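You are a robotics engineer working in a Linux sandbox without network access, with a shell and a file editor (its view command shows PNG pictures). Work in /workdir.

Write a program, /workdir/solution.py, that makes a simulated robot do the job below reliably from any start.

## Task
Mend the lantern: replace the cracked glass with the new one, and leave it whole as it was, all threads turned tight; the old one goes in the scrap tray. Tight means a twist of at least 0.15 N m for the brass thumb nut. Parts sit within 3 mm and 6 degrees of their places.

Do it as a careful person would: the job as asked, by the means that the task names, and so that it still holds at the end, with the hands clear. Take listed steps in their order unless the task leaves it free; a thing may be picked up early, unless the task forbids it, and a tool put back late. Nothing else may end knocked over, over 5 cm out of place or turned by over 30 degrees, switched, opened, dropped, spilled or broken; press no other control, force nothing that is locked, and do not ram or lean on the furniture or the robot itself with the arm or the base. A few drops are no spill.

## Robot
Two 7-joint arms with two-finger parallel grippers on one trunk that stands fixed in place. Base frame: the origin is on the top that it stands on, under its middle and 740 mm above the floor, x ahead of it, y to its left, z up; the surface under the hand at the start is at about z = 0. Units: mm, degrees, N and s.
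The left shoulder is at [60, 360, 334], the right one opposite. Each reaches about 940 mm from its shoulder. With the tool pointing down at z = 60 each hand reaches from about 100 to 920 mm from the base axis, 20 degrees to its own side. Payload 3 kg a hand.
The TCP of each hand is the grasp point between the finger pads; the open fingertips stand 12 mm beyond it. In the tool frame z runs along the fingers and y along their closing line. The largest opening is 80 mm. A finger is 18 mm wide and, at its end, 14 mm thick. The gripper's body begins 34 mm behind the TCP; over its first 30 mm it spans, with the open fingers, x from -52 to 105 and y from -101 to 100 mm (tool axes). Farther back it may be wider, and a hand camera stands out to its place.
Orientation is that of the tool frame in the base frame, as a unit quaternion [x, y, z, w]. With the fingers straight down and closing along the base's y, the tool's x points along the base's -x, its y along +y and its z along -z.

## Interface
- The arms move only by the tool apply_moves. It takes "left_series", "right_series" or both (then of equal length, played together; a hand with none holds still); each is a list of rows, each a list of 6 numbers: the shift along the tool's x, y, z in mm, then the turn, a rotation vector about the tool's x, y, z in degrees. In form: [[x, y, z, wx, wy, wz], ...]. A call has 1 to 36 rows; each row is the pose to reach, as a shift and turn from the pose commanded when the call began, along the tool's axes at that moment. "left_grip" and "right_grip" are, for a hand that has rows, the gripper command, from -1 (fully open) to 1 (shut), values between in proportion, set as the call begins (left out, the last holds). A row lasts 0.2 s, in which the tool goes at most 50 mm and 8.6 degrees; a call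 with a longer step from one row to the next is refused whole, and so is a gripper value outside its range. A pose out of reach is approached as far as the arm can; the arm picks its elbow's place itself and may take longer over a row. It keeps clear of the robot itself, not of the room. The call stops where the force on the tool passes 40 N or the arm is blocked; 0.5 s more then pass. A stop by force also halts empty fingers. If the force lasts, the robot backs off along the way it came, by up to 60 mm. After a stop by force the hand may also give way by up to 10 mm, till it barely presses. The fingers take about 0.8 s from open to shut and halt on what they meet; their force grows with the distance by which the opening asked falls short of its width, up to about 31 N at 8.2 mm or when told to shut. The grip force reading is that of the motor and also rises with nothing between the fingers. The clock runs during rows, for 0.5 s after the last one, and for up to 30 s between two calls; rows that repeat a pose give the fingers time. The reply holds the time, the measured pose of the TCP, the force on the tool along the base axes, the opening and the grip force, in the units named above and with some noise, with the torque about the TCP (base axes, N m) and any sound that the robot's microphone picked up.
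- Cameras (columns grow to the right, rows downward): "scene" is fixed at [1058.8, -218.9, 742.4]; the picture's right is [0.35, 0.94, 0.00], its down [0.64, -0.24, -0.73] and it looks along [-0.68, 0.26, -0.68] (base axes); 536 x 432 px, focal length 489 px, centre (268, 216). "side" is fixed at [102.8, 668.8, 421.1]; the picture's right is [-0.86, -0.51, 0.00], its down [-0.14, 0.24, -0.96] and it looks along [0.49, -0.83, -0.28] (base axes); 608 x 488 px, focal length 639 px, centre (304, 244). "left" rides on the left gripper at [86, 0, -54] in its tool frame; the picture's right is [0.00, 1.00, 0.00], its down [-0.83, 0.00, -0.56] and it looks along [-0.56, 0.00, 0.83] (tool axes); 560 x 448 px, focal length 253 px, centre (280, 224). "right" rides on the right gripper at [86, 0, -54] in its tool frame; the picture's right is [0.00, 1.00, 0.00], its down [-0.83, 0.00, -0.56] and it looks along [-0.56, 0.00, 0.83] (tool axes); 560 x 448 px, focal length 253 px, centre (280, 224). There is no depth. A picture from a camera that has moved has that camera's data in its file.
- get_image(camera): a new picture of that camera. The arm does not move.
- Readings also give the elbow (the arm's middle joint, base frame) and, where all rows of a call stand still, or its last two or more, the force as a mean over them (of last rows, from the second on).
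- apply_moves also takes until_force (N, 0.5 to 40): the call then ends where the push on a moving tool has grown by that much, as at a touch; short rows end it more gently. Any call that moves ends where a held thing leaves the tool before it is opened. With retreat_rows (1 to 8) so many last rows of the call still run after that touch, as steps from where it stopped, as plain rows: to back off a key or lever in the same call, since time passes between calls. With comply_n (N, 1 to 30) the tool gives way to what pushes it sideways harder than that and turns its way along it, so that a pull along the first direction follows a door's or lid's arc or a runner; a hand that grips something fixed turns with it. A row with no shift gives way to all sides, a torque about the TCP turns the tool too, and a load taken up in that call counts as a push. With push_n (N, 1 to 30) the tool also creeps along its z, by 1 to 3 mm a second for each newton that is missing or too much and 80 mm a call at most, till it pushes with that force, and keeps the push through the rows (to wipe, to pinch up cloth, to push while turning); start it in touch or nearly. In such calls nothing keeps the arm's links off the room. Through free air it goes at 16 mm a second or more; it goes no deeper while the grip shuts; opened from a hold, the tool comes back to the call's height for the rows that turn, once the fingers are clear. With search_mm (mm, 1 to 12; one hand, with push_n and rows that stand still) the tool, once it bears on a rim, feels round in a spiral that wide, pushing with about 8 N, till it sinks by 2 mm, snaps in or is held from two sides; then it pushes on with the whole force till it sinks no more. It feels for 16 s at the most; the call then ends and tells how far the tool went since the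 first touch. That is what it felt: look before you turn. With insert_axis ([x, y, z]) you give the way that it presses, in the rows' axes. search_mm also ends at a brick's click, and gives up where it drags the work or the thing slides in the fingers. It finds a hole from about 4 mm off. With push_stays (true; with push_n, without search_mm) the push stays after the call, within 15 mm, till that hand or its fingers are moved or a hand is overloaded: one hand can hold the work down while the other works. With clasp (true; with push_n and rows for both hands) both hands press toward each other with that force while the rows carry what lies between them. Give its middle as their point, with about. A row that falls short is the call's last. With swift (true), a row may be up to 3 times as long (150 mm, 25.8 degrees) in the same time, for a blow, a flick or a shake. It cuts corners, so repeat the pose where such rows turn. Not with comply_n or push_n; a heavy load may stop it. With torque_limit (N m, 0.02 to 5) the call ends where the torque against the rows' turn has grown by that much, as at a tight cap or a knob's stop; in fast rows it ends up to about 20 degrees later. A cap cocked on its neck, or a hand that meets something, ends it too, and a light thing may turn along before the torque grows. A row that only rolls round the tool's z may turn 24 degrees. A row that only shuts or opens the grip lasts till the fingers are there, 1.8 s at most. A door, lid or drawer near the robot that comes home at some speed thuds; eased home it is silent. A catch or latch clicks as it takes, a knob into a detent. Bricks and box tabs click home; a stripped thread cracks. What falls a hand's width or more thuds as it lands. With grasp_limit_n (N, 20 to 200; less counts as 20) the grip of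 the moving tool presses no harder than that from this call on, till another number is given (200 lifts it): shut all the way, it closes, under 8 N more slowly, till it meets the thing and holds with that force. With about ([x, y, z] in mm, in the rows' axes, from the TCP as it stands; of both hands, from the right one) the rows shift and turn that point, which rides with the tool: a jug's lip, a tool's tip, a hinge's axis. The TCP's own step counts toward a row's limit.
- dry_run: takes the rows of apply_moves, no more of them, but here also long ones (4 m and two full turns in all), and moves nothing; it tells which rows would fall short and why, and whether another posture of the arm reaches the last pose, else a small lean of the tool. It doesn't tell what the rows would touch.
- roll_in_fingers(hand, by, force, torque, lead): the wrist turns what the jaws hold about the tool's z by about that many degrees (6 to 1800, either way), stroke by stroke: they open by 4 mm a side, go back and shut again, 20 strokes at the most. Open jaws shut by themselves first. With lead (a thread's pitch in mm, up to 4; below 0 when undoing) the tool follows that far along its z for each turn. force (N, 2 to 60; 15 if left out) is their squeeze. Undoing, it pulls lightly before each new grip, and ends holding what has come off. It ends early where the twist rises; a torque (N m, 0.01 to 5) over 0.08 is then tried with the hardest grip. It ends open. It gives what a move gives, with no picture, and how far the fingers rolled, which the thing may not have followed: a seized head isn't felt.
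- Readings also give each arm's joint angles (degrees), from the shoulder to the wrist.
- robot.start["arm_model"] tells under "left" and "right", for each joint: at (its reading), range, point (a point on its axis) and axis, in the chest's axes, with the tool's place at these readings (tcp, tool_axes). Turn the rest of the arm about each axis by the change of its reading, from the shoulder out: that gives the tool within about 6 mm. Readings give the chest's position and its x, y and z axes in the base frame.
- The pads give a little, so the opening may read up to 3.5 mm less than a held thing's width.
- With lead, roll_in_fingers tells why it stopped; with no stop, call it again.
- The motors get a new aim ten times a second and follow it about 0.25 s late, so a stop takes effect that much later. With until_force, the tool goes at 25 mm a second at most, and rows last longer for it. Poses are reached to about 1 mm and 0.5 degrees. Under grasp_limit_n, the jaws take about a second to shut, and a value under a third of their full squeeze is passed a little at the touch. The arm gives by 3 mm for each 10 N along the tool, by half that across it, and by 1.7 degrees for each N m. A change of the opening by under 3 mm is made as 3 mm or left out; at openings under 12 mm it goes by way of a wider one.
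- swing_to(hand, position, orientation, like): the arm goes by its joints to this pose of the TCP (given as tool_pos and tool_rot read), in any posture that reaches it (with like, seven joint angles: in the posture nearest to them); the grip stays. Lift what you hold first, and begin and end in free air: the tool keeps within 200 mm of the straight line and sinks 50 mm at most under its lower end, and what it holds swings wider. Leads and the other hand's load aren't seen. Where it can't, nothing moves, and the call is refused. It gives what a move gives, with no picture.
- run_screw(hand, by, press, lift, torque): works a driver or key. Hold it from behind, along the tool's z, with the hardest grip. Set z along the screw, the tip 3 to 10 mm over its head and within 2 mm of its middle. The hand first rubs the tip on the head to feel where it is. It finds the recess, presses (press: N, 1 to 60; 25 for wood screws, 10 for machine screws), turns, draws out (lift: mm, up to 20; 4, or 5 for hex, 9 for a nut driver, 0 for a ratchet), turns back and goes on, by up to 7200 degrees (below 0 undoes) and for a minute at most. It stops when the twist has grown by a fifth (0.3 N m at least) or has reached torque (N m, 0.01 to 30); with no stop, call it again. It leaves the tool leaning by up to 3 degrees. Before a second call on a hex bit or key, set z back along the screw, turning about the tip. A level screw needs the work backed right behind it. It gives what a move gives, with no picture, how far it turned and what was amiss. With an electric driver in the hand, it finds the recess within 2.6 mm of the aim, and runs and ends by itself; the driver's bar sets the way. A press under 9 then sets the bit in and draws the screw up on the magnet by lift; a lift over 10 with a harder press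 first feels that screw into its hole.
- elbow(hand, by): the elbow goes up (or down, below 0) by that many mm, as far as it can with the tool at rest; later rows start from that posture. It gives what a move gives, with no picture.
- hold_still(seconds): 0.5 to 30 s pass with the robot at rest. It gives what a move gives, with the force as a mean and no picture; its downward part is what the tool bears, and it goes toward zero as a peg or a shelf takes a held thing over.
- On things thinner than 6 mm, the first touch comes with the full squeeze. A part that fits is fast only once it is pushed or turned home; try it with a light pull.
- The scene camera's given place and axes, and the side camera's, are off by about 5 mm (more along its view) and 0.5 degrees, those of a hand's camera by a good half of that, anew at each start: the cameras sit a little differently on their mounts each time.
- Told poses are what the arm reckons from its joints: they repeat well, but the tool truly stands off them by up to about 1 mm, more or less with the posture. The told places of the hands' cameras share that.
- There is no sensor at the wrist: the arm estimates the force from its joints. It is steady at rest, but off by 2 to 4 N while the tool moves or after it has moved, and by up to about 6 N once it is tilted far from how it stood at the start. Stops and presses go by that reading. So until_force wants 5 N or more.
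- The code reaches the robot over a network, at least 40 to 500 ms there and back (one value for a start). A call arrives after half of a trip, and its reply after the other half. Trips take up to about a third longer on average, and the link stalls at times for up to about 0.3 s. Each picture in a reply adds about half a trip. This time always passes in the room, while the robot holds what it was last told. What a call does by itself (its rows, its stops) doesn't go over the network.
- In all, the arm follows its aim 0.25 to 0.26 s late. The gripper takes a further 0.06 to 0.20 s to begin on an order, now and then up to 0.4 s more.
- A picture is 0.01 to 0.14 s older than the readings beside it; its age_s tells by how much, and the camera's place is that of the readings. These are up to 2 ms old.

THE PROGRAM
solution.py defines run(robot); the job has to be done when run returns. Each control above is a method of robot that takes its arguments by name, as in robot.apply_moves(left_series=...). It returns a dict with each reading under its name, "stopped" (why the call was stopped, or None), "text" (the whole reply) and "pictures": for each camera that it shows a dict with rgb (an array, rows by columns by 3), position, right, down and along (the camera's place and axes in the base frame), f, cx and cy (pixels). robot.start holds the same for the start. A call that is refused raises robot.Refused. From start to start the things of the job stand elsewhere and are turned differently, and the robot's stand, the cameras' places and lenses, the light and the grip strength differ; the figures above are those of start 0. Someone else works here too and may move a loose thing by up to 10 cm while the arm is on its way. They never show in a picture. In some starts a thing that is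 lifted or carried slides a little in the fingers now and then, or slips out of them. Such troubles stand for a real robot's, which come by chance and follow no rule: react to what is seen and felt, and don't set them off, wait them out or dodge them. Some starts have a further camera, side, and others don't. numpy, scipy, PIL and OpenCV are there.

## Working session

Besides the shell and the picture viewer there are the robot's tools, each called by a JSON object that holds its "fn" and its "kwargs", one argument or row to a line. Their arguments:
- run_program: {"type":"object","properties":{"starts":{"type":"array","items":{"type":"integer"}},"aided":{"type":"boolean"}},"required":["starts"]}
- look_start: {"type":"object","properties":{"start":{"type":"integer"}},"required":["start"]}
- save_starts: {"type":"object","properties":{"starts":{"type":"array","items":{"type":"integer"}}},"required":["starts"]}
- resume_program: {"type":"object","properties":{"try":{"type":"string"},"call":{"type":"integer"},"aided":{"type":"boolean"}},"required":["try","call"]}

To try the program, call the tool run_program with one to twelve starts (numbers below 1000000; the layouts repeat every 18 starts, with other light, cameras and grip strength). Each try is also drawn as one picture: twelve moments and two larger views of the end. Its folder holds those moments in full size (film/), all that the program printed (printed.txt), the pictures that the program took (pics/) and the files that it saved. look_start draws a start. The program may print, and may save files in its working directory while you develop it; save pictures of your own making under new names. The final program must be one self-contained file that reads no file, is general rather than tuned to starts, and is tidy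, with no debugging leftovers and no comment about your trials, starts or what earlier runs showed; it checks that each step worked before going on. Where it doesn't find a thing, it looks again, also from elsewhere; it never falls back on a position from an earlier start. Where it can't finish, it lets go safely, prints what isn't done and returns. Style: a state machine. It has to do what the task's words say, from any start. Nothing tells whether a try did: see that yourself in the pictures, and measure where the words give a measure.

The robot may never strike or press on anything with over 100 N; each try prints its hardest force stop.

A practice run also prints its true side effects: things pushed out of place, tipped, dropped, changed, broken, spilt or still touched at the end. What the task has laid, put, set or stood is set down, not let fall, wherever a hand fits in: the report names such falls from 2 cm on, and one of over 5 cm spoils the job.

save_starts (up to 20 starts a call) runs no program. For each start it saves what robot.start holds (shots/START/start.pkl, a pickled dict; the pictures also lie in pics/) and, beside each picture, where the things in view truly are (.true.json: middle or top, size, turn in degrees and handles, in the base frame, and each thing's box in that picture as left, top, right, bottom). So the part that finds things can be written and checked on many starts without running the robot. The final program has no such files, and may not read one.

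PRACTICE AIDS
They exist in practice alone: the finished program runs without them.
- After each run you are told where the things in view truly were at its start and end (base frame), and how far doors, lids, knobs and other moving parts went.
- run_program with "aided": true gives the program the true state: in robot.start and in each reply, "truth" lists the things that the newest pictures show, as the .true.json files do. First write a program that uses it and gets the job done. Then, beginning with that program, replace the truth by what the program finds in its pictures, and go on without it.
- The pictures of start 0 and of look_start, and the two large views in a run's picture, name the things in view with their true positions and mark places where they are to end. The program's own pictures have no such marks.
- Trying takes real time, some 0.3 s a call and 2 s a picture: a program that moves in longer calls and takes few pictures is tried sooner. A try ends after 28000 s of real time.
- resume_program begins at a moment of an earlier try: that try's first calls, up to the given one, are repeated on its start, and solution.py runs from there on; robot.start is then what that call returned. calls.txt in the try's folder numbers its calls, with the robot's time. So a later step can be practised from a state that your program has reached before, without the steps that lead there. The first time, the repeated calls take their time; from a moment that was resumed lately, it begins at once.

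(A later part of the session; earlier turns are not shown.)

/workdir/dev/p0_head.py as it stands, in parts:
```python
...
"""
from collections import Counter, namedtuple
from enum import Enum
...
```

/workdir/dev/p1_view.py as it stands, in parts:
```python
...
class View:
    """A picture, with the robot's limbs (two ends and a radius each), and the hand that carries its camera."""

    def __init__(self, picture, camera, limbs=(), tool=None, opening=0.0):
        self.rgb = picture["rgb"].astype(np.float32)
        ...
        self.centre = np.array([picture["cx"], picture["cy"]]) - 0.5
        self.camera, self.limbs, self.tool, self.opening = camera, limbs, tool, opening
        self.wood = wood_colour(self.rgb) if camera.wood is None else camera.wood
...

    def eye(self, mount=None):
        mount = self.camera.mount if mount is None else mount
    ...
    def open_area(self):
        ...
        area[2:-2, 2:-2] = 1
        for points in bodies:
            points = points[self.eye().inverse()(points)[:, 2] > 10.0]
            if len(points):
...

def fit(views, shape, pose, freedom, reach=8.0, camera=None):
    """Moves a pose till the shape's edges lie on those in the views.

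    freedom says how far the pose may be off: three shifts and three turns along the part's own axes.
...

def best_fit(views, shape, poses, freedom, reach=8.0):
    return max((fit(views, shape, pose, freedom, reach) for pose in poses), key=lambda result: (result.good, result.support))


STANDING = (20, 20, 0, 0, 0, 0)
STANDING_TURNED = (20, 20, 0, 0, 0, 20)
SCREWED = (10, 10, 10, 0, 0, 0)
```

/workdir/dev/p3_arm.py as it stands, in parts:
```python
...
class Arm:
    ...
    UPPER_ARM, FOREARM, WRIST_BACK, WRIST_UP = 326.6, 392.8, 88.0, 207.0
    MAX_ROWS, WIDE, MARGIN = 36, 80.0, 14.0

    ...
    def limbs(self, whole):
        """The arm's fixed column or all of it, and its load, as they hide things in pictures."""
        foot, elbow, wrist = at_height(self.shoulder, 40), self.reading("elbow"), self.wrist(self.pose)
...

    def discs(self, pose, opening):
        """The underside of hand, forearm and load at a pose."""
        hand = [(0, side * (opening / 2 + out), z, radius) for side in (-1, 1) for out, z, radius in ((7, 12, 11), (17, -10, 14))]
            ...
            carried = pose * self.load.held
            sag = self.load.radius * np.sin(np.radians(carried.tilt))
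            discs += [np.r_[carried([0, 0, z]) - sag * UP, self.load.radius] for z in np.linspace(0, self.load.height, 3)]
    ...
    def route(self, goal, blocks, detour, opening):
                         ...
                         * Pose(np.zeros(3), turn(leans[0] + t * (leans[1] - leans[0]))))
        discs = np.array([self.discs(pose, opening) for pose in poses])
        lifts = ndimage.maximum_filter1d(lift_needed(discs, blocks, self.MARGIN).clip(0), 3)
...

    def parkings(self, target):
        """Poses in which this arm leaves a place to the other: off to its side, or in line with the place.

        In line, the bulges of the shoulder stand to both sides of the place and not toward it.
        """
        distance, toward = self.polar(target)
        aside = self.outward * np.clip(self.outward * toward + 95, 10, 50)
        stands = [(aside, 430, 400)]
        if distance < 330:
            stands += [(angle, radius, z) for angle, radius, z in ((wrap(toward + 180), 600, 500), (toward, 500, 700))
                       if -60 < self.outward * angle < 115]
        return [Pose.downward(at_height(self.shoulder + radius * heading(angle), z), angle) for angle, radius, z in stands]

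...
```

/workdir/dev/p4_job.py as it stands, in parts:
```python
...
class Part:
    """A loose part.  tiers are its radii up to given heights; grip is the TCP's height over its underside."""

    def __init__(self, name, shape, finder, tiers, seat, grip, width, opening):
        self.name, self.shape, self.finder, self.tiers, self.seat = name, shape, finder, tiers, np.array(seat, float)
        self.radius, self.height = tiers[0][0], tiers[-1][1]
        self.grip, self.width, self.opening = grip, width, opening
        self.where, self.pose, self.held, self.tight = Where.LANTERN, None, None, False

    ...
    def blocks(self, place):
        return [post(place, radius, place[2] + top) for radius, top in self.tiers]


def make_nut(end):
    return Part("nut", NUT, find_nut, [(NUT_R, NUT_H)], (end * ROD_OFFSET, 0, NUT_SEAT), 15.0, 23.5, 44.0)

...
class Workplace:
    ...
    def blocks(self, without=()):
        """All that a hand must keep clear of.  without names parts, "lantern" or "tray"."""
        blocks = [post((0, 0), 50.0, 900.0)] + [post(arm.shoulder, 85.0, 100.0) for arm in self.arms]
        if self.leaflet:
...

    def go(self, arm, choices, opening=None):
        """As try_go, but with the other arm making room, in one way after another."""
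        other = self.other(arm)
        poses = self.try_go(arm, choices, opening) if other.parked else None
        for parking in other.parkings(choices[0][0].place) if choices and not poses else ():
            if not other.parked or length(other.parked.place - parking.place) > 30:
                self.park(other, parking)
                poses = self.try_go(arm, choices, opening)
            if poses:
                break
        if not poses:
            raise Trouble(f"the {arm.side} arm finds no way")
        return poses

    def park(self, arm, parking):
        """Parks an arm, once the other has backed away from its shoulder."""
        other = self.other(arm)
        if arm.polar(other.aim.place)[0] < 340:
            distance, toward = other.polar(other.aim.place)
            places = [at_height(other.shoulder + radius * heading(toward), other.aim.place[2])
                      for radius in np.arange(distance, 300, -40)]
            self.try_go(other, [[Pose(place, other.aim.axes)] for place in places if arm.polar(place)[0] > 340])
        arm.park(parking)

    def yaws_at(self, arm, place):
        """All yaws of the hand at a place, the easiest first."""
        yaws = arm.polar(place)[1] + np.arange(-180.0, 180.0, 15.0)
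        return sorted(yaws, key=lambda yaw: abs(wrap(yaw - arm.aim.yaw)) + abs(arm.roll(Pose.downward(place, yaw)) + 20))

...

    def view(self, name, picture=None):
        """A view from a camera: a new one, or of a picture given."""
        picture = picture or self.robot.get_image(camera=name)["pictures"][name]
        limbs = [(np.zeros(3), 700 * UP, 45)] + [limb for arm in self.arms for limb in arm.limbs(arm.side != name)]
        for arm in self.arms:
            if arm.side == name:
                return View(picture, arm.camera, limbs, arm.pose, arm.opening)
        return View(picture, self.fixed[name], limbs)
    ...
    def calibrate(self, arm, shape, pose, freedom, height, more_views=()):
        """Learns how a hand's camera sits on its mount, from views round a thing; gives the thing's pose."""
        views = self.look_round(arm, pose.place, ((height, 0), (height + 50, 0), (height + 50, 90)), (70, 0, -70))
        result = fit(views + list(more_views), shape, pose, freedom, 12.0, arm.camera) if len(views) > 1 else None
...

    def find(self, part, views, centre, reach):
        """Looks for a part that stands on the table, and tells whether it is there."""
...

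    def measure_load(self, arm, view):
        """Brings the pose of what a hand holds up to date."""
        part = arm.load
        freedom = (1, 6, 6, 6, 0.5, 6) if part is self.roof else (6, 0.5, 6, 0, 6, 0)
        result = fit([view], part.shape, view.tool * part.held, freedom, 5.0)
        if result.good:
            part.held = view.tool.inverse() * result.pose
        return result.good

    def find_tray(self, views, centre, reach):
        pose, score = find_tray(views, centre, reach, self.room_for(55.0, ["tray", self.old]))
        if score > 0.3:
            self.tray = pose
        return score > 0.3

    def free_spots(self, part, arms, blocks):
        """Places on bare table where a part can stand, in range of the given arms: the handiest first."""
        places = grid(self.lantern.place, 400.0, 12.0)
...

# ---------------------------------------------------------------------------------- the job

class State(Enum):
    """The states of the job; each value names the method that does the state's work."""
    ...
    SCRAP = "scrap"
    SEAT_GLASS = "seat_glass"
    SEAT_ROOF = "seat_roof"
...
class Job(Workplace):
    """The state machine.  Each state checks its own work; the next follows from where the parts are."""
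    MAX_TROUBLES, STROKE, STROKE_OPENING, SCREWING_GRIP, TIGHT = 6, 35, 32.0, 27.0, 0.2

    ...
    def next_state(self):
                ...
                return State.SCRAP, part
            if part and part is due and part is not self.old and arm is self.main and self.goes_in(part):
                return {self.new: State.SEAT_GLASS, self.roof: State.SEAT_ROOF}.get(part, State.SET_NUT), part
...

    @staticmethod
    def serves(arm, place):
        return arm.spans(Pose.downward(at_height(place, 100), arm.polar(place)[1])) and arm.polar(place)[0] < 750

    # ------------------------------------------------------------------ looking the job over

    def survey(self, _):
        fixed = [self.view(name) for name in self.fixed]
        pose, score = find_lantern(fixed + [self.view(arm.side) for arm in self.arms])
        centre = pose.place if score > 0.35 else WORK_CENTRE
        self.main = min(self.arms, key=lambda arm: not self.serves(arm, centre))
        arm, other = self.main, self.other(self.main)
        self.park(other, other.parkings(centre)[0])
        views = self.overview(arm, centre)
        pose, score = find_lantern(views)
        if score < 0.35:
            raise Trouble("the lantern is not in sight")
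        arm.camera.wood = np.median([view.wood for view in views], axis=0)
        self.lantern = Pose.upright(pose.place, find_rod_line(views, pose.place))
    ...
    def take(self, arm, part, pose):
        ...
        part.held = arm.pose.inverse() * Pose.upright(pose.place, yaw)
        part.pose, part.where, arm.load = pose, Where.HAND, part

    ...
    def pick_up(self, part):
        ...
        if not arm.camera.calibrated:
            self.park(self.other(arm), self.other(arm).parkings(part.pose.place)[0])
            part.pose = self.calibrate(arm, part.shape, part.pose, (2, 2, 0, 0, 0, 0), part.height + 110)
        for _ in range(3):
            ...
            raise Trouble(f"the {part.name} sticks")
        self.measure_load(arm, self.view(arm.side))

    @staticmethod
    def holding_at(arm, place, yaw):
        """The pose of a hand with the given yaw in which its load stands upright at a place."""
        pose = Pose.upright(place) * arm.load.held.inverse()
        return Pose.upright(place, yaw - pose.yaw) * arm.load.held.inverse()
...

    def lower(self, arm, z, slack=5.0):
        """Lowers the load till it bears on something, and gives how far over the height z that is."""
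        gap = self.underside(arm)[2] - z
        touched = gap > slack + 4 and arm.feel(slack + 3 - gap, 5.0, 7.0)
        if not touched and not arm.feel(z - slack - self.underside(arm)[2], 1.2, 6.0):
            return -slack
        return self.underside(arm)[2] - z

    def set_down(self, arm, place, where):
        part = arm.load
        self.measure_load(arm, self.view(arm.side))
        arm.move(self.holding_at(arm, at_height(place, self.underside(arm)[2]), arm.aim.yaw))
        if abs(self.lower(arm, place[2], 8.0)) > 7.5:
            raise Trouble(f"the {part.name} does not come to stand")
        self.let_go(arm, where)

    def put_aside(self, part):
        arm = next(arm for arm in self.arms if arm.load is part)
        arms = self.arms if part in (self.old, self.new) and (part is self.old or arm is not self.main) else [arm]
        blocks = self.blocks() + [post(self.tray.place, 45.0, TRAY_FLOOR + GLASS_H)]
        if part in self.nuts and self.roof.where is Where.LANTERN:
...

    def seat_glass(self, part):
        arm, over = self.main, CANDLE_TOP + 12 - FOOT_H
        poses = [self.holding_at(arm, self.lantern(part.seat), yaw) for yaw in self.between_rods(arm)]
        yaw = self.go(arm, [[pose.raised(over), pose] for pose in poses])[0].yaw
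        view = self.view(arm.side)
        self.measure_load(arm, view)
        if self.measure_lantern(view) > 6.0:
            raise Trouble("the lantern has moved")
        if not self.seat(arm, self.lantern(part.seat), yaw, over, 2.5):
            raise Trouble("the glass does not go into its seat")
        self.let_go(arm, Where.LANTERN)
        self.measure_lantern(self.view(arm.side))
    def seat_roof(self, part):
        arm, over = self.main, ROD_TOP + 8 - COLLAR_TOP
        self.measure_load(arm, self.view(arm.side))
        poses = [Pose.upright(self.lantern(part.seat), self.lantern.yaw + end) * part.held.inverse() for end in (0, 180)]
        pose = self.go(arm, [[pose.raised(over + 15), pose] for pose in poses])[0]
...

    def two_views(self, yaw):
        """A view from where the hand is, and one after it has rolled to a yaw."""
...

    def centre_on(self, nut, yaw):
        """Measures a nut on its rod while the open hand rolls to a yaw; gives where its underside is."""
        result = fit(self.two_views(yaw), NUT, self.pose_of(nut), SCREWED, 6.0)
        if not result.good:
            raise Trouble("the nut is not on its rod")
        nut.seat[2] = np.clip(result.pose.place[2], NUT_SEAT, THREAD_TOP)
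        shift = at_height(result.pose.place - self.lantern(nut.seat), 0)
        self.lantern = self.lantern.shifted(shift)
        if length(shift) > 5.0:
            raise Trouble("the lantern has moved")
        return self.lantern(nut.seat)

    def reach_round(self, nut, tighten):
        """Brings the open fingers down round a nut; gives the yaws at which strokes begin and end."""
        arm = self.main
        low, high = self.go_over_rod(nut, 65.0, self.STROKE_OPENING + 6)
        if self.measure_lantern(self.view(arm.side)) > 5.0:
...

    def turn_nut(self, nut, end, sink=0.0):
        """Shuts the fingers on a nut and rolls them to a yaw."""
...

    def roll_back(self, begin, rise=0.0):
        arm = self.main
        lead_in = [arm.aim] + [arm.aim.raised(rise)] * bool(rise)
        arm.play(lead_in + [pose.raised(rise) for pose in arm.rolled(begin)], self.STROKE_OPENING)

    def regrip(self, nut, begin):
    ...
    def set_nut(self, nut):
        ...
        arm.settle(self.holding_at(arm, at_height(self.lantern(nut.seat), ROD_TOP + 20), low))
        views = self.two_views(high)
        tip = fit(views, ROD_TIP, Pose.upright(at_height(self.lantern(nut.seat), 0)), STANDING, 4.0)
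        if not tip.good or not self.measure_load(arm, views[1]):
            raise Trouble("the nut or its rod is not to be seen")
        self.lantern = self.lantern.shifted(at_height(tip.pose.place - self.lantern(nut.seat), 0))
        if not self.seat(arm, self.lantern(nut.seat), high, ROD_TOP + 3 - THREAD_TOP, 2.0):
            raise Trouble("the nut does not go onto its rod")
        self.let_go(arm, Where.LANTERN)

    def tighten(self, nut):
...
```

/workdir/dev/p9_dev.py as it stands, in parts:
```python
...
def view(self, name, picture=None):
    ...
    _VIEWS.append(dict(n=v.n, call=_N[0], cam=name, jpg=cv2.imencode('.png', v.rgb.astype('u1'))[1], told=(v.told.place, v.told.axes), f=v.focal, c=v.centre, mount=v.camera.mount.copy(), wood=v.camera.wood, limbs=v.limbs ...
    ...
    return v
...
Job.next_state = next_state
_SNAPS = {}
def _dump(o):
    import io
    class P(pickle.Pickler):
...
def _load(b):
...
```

View /workdir/v/a.png

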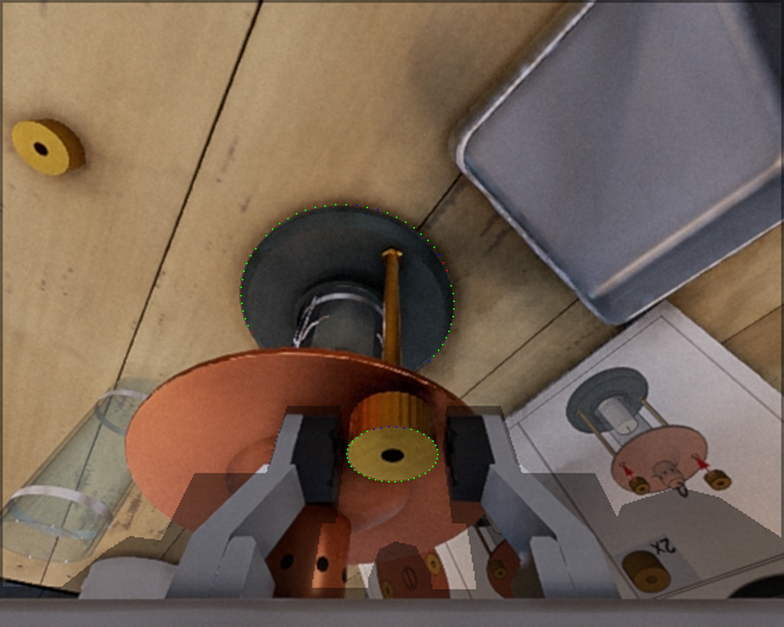

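```bash
cd /workdir; cat > dev/ed.py <<'E'
def sub(p,a,b):
    p='/workdir/dev/'+{'0':'p0_head','1':'p1_view','2':'p2_find','3':'p3_arm','4':'p4_place','5':'p5_job','9':'p9_dev'}[p]+'.py'
    s=open(p).read(); assert s.count(a)==1,(p,a,s.count(a)); open(p,'w').write(s.replace(a,b))
def func(p,name,new):
    """replace a def (method or function) by new text"""
    import re
    p='/workdir/dev/'+{'0':'p0_head','1':'p1_view','2':'p2_find','3':'p3_arm','4':'p4_place','5':'p5_job','9':'p9_dev'}[p]+'.py'
    L=open(p).read().split('\n'); I=[i for i,l in enumerate(L) if re.match(r'\s*def '+name+r'\(',l)]; assert len(I)==1,(name,I)
    i=I[0]; ind=len(L[i])-len(L[i].lstrip()); k=i+1
    while k<len(L) and (not L[k].strip() or len(L[k])-len(L[k].lstrip())>ind): k+=1
    while not L[k-1].strip(): k-=1
    if new.strip(): L[i:k]=new.strip('\n').split('\n')
    else: L[i:k+1]=[]
    open(p,'w').write('\n'.join(L))
E
python3 - <<'E'
s=open('/workdir/dev/p4_job.py').read()
k=s.index('\n\n# ---------------------------------------------------------------------------------- the job')
open('/workdir/dev/p4_place.py','w').write(s[:k]); open('/workdir/dev/p5_job.py','w').write(s[k:])
import os; os.remove('/workdir/dev/p4_job.py')
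import sys; sys.path.insert(0,'/workdir/dev')
from ed import *
# ---- view: load mask
sub('1','''    """A picture, with the robot's limbs (two ends and a radius each), and the hand that carries its camera."""

    def __init__(self, picture, camera, limbs=(), tool=None, opening=0.0):''','''    """A picture, with what hides things in it: the robot's limbs (two ends and a radius each), the hand
    that carries the camera, and that hand's load (clouds of points)."""

    def __init__(self, picture, camera, limbs=(), tool=None, opening=0.0, load=()):''')
sub('1',"self.camera, self.limbs, self.tool, self.opening = camera, limbs, tool, opening","self.camera, self.limbs, self.tool, self.opening, self.load = camera, limbs, tool, opening, load")
sub('1','''    def eye(self, mount=None):''','''    def showing_load(self):
        view = copy.copy(self)
        view.load, view.maps = (), {name: values for name, values in self.maps.items() if name != "open"}
        return view

    def eye(self, mount=None):''')
sub('1',"        for points in bodies:\n","        for points in bodies + list(self.load):\n")
sub('0',"from collections import","import copy\nfrom collections import")
# ---- arm
sub('3','''        """The arm's fixed column or all of it, and its load, as they hide things in pictures."""''','''        """The arm's fixed column or all of it, as it hides things in pictures."""''')
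sub('3','''    def discs(self, pose, opening):
        """The underside of hand, forearm and load at a pose."""''','''    def discs(self, pose, opening, slide=0.0):
        """The underside of hand, forearm and load at a pose, if the load slides down by so much."""''')
sub('3',"sag = self.load.radius * np.sin(np.radians(carried.tilt))","sag = self.load.radius * np.sin(np.radians(carried.tilt)) + slide")
sub('3',"np.array([self.discs(pose, opening) for pose in poses])","np.array([self.discs(pose, opening, self.SLIDE) for pose in poses])")
sub('3',"MAX_ROWS, WIDE, MARGIN = 36, 80.0, 14.0","MAX_ROWS, WIDE, MARGIN, SLIDE = 36, 80.0, 14.0, 9.0")
func('3','rolled','''
    def rolled(self, yaw, step=23.5):
        """Poses that only roll the hand from its aim to a yaw."""
        angle = wrap(self.aim.yaw - yaw)
        count = int(abs(angle) / step) + 1
        return [self.aim * Pose(np.zeros(3), turn(angle * t * UP)) for t in np.arange(1, count + 1) / count]
''')
func('3','parkings','''
    def parkings(self, target):
        """Poses in which this arm leaves a place to the other, the best first.  The last is off to its side.

        For a place close by, it stands in line with it: the shoulder's bulges then do not point toward it.
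        """
        distance, toward = self.polar(target)
        stands = [(angle, radius, z) for angle, radius, z in ((wrap(toward + 180), 600, 500), (toward, 500, 700))
                  if distance < 300 and -60 < self.outward * angle < 115]
        stands.append((self.outward * np.clip(self.outward * toward + 95, 10, 50), 430, 400))
        return [Pose.downward(at_height(self.shoulder + radius * heading(angle), z), angle) for angle, radius, z in stands]
''')
# ---- workplace
sub('4','''    """A loose part.  tiers are its radii up to given heights; grip is the TCP's height over its underside."""

    def __init__(self, name, shape, finder, tiers, seat, grip, width, opening):''','''    """A loose part.  tiers are its radii up to given heights; grip is the TCP's height over its underside.

    held is its pose in the tool's frame; it is askew when it needs a new grip before it can be fitted.
    """

    def __init__(self, name, shape, finder, tiers, seat, grip, width, opening):''')
sub('4',"self.where, self.pose, self.held, self.tight = Where.LANTERN, None, None, False","self.where, self.pose, self.held, self.askew, self.tight = Where.LANTERN, None, None, False, False")
sub('4','''        return [post(place, radius, place[2] + top) for radius, top in self.tiers]
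''','''        return [post(place, radius, place[2] + top) for radius, top in self.tiers]

    def clouds(self, pose):
        return [pose(np.r_[ring(radius + 2, -1, 16), ring(radius + 2, top + 1, 16)]) for radius, top in self.tiers]
''')
sub('4',"blocks = [post((0, 0), 50.0, 900.0)] +","blocks = [post((0, 0), 60.0, 135.0)] +")
sub('4',"limbs = [(np.zeros(3), 700 * UP, 45)] +","limbs = [MAST] +")
sub('0',"\nUP = np","MAST = ((0.0, 0.0, 20.0), (-140.0, 0.0, 750.0), 45.0)\n\nUP = np")
sub('4',"return View(picture, arm.camera, limbs, arm.pose, arm.opening)","load = arm.load.clouds(arm.pose * arm.load.held) if arm.load else ()\n                return View(picture, arm.camera, limbs, arm.pose, arm.opening, load)")
sub('4','''    def view(self, name, picture=None):
        """A view from a camera: a new one, or of a picture given."""
        picture = picture or self.robot''','''    def view(self, name):
        picture = self.robot''')
sub('9',"def view(self, name, picture=None):\n    v = _view(self, name, picture)","def view(self, name):\n    v = _view(self, name)")
sub('9',"opening=v.opening,","opening=v.opening, load=v.load,")
func('4','go','''
    def go(self, arm, choices, opening=None):
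        """As try_go, but with the other arm making room, in one way after another."""
        poses = self.try_go(arm, choices, opening) if self.other(arm).parked else None
        for parking in self.other(arm).parkings(choices[0][0].place) if choices and not poses else ():
            if self.park(self.other(arm), parking):
                poses = self.try_go(arm, choices, opening)
            if poses:
                break
        if not poses:
            raise Trouble(f"the {arm.side} arm finds no way")
        return poses
''')
func('4','park','''
    def park(self, arm, parking):
        """Parks an arm, once the other has backed away from its shoulder.  Tells whether it had to move."""
        if arm.parked and length(arm.parked.place - parking.place) < 30:
            return False
        other = self.other(arm)
        if arm.polar(other.aim.place)[0] < 340:
            distance, toward = other.polar(other.aim.place)
            places = [at_height(other.shoulder + radius * heading(toward), other.aim.place[2])
                      for radius in np.arange(distance, 300, -40)]
            self.try_go(other, [[Pose(place, other.aim.axes)] for place in places if arm.polar(place)[0] > 340])
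        arm.park(parking)
        return True
''')
sub('4','''        views = self.look_round(arm, pose.place, ((height, 0)''','''        self.park(self.other(arm), self.other(arm).parkings(pose.place)[0])
        views = self.look_round(arm, pose.place, ((height, 0)''')
func('4','measure_load','''
    def measure_load(self, arm, view):
        """Brings the pose of what a hand holds up to date; it may have slid down and swung between the pads.

        One view hardly tells a nut that has slid down from one that has slid sideways: down is taken as likelier.
        """
        part, view = arm.load, view.showing_load()
        freedom = (1, 6, 6, 6, 0.5, 6) if part is self.roof else (0.5 if part in self.nuts else 6, 0.5, 6, 0, 6, 0)
        slides = [Pose((0, 0, part.grip / 14 * down), turn((0, swing, 0))) for down in (0, 1, 2) for swing in range(-30, 31, 6)]
        result = fit([view], part.shape, view.tool * part.held, freedom, 5.0)
        if result.support < 0.7:
            result = best_fit([view], part.shape, [view.tool * slide * part.held for slide in slides], freedom, 5.0)
        if result.good:
            part.held = view.tool.inverse() * result.pose
        off_grip = length(part.held(part.grip * UP))
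        part.askew = part.askew or not result.good or part.held.tilt < 175.5 or off_grip > 5.0
''')
sub('4','''    def find(self, part, views, centre, reach):''','''    def turn_about(self, nut, view):
        """How far the lantern has turned about a nut's rod; brings its pose up to date."""
        rod, shape = at_height(self.lantern(nut.seat), 0), self.lantern_shape()
        foot = shape._replace(edges=shape.edges[:1], enough=0.5)

        def swung(angle):
            return Pose.upright(rod, angle) * self.lantern.shifted(-rod)
        result = fit([view], foot, self.lantern, STANDING)
        if not result.good:
            result = best_fit([view], foot, [swung(angle) for angle in range(-80, 81, 8)], STANDING)
        if not result.good or abs(length(result.pose.place - rod) - ROD_OFFSET) > 4.0:
            raise Trouble("the lantern has moved")
        angle = float(wrap(bearing(result.pose.place - rod) - bearing(self.lantern.place - rod)))
        self.lantern = swung(angle)
        return angle

    def find(self, part, views, centre, reach):''')
# ---- job
sub('5',"MAX_TROUBLES, STROKE, STROKE_OPENING, SCREWING_GRIP, TIGHT = 6, 35, 32.0, 27.0, 0.2","MAX_TROUBLES, STROKE, STROKE_OPENING = 6, 35, 32.0\n    SEATING_TWIST, TIGHT_TWIST, LAST_TURN = 0.25, 0.2, 10.0")
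sub('5',"if part and part is due and part is not self.old and arm is self.main and self.goes_in(part):","if part and part is due and self.goes_in(part) and arm is self.main and not part.askew:")
sub('5',"self.park(other, other.parkings(centre)[0])","self.park(other, other.parkings(centre)[-1])")
sub('5',"            self.park(self.other(arm), self.other(arm).parkings(part.pose.place)[0])\n","")
sub('5',"part.pose, part.where, arm.load = pose, Where.HAND, part","part.pose, part.where, part.askew, arm.load = pose, Where.HAND, False, part")
sub('5','''    @staticmethod
    def holding_at(arm, place, yaw):
        """The pose of a hand with the given yaw in which its load stands upright at a place."""
        pose = Pose.upright(place) * arm.load.held.inverse()
        return Pose.upright(place, yaw - pose.yaw) * arm.load.held.inverse()

    @staticmethod
    def underside(arm):
        return (arm.pose * arm.load.held).place
''','''    @staticmethod
    def holding_at(arm, place, yaw):
        """The pose of a hand with the given yaw in which its load stands at a place.

        The load is upright, unless the hand would have to lean down to the table for that.
        """
        held = arm.load.held
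        lean = np.cross(held.axes[:, 2], -UP)
        angle = min(180.0 - held.tilt, 8.0 + 0.4 * arm.load.grip)
        pose = Pose.downward(np.zeros(3), yaw) * Pose(np.zeros(3), turn(angle * lean / max(length(lean), 1e-9)))
        return pose.shifted(place - pose(held.place))

    @staticmethod
    def underside(arm):
        """The height of the load's lowest point."""
        carried = arm.pose * arm.load.held
        return carried.place[2] - arm.load.radius * np.sin(np.radians(max(carried.tilt - 1.5, 0.0)))
''')
func('5','lower','''
    def lower(self, arm, z, slack=5.0):
        """Lowers the load till it bears on something, and gives how far over the height z that is."""
        gap = self.underside(arm) - z
        touched = gap > slack + 4 and arm.feel(slack + 3 - gap, 3.0, 7.0)
        if not touched and not arm.feel(z - slack - self.underside(arm), 1.2, 6.0):
            return -slack
        return self.underside(arm) - z
''')
func('5','set_down','''
    def set_down(self, arm, place, where):
        part = arm.load
        self.measure_load(arm, self.view(arm.side))
        arm.move(self.holding_at(arm, at_height(place, max(self.underside(arm), place[2] + 15)), arm.aim.yaw))
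        gap = self.lower(arm, place[2], 8.0)
        if abs(gap) > 4.0:
            self.measure_load(arm, self.view(arm.side))
        if gap <= -8.0 or abs(self.underside(arm) - place[2]) > 7.5 or (arm.pose * part.held).tilt > 10.0 + 300.0 / part.height:
            raise Trouble(f"the {part.name} does not come to stand")
        self.let_go(arm, where)
''')
func('5','seat','''
    def check_load(self, arm, view):
        self.measure_load(arm, view)
        if arm.load.askew:
            raise Trouble(f"the {arm.load.name} has slid in the fingers")

    def seat(self, arm, yaw, over, tolerance):
        """Lowers the load onto its seat from a height over it; where it catches on a rim, feels for the way in."""
        part = arm.load
        place = self.lantern(part.seat)
        arm.settle(self.holding_at(arm, place + over * UP, yaw))
        if self.lower(arm, place[2]) > tolerance:
            arm.play([arm.aim] * 2, push_n=6.0, search_mm=3.5)
        self.measure_load(arm, self.view(arm.side))
        carried = arm.pose * part.held
        if abs(self.underside(arm) - place[2]) > tolerance or length(carried.place - place) > 5.0 or carried.tilt > 5.0:
            part.askew = True
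            arm.feel(place[2] + over - self.underside(arm), 4.0, 12.0)
            raise Trouble(f"the {part.name} does not go into its place")
        self.let_go(arm, Where.LANTERN)
''')
func('5','seat_glass','''
    def seat_glass(self, part):
        arm, over = self.main, CANDLE_TOP + 18 - FOOT_H
        poses = [self.holding_at(arm, self.lantern(part.seat), yaw) for yaw in self.between_rods(arm)]
        yaw = self.go(arm, [[pose.raised(over), pose] for pose in poses])[0].yaw
        view = self.view(arm.side)
        self.check_load(arm, view)
        if self.measure_lantern(view) > 6.0:
            raise Trouble("the lantern has moved")
        self.seat(arm, yaw, over, 3.0)
''')
sub('5','''        arm, over = self.main, ROD_TOP + 8 - COLLAR_TOP
        self.measure_load(arm, self.view(arm.side))
''','''        arm, over = self.main, ROD_TOP + 8 - COLLAR_TOP
''')
sub('5','''        self.measure_load(arm, self.view(arm.side))
        yaw = (Pose.upright(np.zeros(3), self.lantern.yaw + end) * part.held.inverse()).yaw
        if not self.seat(arm, self.lantern(part.seat), yaw, over, 2.0):
            raise Trouble("the roof does not go onto the rods")
        self.let_go(arm, Where.LANTERN)
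''','''        self.check_load(arm, self.view(arm.side))
        self.seat(arm, (Pose.upright(np.zeros(3), self.lantern.yaw + end) * part.held.inverse()).yaw, over, 2.5)
''')
func('5','two_views','''
    def roll_and_view(self, yaw):
        arm = self.main
        arm.play(arm.rolled(yaw) + arm.rolled(yaw)[-1:])
        return self.view(arm.side)
''')
func('5','centre_on','''
    def centre_on(self, nut, yaw):
        """Measures a nut on its rod while the open hand rolls to a yaw; gives where its underside is."""
        first = self.view(self.main.side)
        if abs(self.turn_about(nut, first)) > 8.0:
            raise Trouble("the lantern has turned")
        result = fit([first, self.roll_and_view(yaw)], NUT, self.pose_of(nut), SCREWED, 6.0)
        if not result.good:
            raise Trouble("the nut is not on its rod")
        nut.seat[2] = np.clip(result.pose.place[2], NUT_SEAT, THREAD_TOP)
        shift = at_height(result.pose.place - self.lantern(nut.seat), 0)
        self.lantern = self.lantern.shifted(shift)
        if length(shift) > 5.0:
            raise Trouble("the lantern has moved")
        return self.lantern(nut.seat)
''')
func('5','turn_nut','''
    def pinch(self, nut, poses=()):
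        """Shuts the fingers on a nut, and goes on through the poses."""
        arm = self.main
        arm.play([arm.aim] + list(poses), 0.0)
        if not nut.fits(arm.opening):
            raise Trouble("the fingers missed the nut")
''')
func('5','roll_back','''
    def roll_back(self, begin, rise=0.0):
        arm = self.main
        arm.play([arm.aim] + [pose.raised(rise) for pose in arm.rolled(begin)], self.STROKE_OPENING)
''')
func('5','unscrew','''
    def loosen(self, nut, begin, end):
        """The first strokes, made slowly: quick ones would take the whole lantern along."""
        arm = self.main
        for _ in range(int(60 / abs(end - begin)) + 1):
            self.pinch(nut)
            arm.play(arm.rolled(end, 3.5))
            along = self.turn_about(nut, self.view(arm.side))
            if along > 8.0:
                arm.play(arm.rolled(end - along, 3.5))
                self.turn_about(nut, self.view(arm.side))
                raise Trouble("the lantern turns along with the nut")
            self.roll_back(begin)

    def unscrew(self, nut):
        arm = self.main
        begin, end = self.reach_round(nut, tighten=False)
        self.loosen(nut, begin, end)
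        for _ in range(16):
            self.pinch(nut, arm.rolled(end))
            for _ in range(int(270 / abs(end - begin))):
                self.roll_back(begin)
                self.pinch(nut, arm.rolled(end))
            grip = arm.pose
            if nut.seat[2] > THREAD_TOP - 2.0 and self.comes_off():
                self.take(arm, nut, Pose.upright(self.lantern(nut.seat) + arm.pose.place - grip.place))
                self.measure_load(arm, self.view(arm.side))
                return
            self.regrip(nut, begin)
        raise Trouble("the nut does not come off")
''')
sub('5','''        views = self.two_views(high)
''','''        views = [self.view(arm.side), self.roll_and_view(high)]
        self.check_load(arm, views[1])
''')
sub('5','''        if not tip.good or not self.measure_load(arm, views[1]):
            raise Trouble("the nut or its rod is not to be seen")''','''        if not tip.good:
            raise Trouble("the rod's tip is not to be seen")''')
sub('5','''        if not self.seat(arm, self.lantern(nut.seat), high, ROD_TOP + 3 - THREAD_TOP, 2.0):
            raise Trouble("the nut does not go onto its rod")
        self.let_go(arm, Where.LANTERN)
''','''        self.seat(arm, high, ROD_TOP + 3 - THREAD_TOP, 2.0)
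''')
func('5','tighten','''
    def screw_in(self, nut, end):
        """One stroke inward.  Where the twist rises, gives the nut a last turn, lets go, and tells the twist it bore.

        The hand backs off a little after a stop, which eases the nut: so the last turn is made without a limit.
        """
        arm = self.main
        self.pinch(nut)
        if not arm.play([pose.raised(-0.5) for pose in arm.rolled(end, 8.0)], torque_limit=self.SEATING_TWIST):
            return None
        if wrap(arm.aim.yaw - end) < self.LAST_TURN:
            return 0.0
        arm.play(arm.rolled(arm.aim.yaw - self.LAST_TURN, 2.5))
        twist = arm.reading("wrist_torque")[2]
        arm.grip(self.STROKE_OPENING)
        return twist - arm.reading("wrist_torque")[2]

    def tighten(self, nut):
        arm = self.main
        begin, end = self.reach_round(nut, tighten=True)
        for _ in range(20):
            twist = self.screw_in(nut, end)
            for _ in range(int(270 / abs(end - begin)) if nut.seat[2] > NUT_SEAT + 1.5 else 0):
                if twist is None:
                    self.roll_back(begin, 0.5)
                    twist = self.screw_in(nut, end)
            self.regrip(nut, begin)
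            if twist is not None and twist >= self.TIGHT_TWIST and nut.seat[2] < NUT_SEAT + 1.0:
                nut.seat[2], nut.tight = NUT_SEAT, True
                arm.move(arm.aim.raised(70.0), 12.0)
                return
        raise Trouble("the nut does not get tight")
''')
sub('5',"for _ in range(20):\n            twist","for _ in range(int(1500 / abs(end - begin))):\n            twist")
# dev logging: only the winning fit of best_fit
sub('9',"def fit(views, shape, pose, freedom, reach=8.0, camera=None):\n    r = _fit(views, shape, pose, freedom, reach, camera)\n","def best_fit(views, shape, poses, freedom, reach=8.0):\n    R = [_fit(views, shape, p, freedom, reach) for p in poses]; k = max(range(len(R)), key=lambda i: (R[i].good, R[i].support))\n    log('  best_fit', k, 'of', len(R)); return fit(views, shape, poses[k], freedom, reach)\ndef fit(views, shape, pose, freedom, reach=8.0, camera=None):\n    r = _fit(views, shape, pose, freedom, reach, camera)\n")
sub('9',"_SNAPS = {}\n","_SNAPS = {}\n_screw = Job.screw_in\ndef screw_in(self, *a):\n    t = _screw(self, *a)\n    if t is not None: log('TWIST', round(float(t), 2))\n    return t\nJob.screw_in = screw_in\n")
E
sed -i "s/d\['opening'\]); v.d=d/d['opening'],d.get('load',())); v.d=d/" dev/vw.py
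python3 - <<'E'
import sys; sys.path.insert(0,'/workdir/dev')
from sn import *
j=snap('014_start1',382); a=j.main
for t in (0,14,-14):
    a.load.held=Pose((0,0,12),turn((0,t,0)))*Pose.downward(97*UP,0).inverse()
    P=j.holding_at(a,np.array([400,0,0.]),30); C=P*a.load.held; print(P.place,P.yaw,P.tilt,C.place,C.tilt)
E
python3 dev/build.py dev
```

```text
[400.   0. 109.] 30.000000000000014 180.0 [400.   0.   0.] 0.0
[397.5  -1.5 108.6] 30.000000000000014 166.0 [400.   0.   0.] 0.0
[402.5   1.5 108.6] 30.000000000000014 166.0 [400.   0.   0.] 0.0
1680 lines
```

```bash
cd /workdir && ls && ls dev && wc -l dev/p*.py
```

```text
dev
pics
runs
shots
solution.py
start0
v
ba.py
build.py
e1.py
e10.py
e2.py
e3.py
e4.py
e5.py
e6.py
e7.py
e8.py
e9.py
e9lib.py
ed.py
geo.py
lg.py
mont.py
p0_head.py
p1_view.py
p2_find.py
p3_arm.py
p4_place.py
p5_job.py
p9_dev.py
sh.py
sn.py
t1.py
t2.py
vw.py
x1.py
x2.py
xlib.py
  107 dev/p0_head.py
  294 dev/p1_view.py
  188 dev/p2_find.py
  236 dev/p3_arm.py
  275 dev/p4_place.py
  479 dev/p5_job.py
   97 dev/p9_dev.py
 1676 total
```

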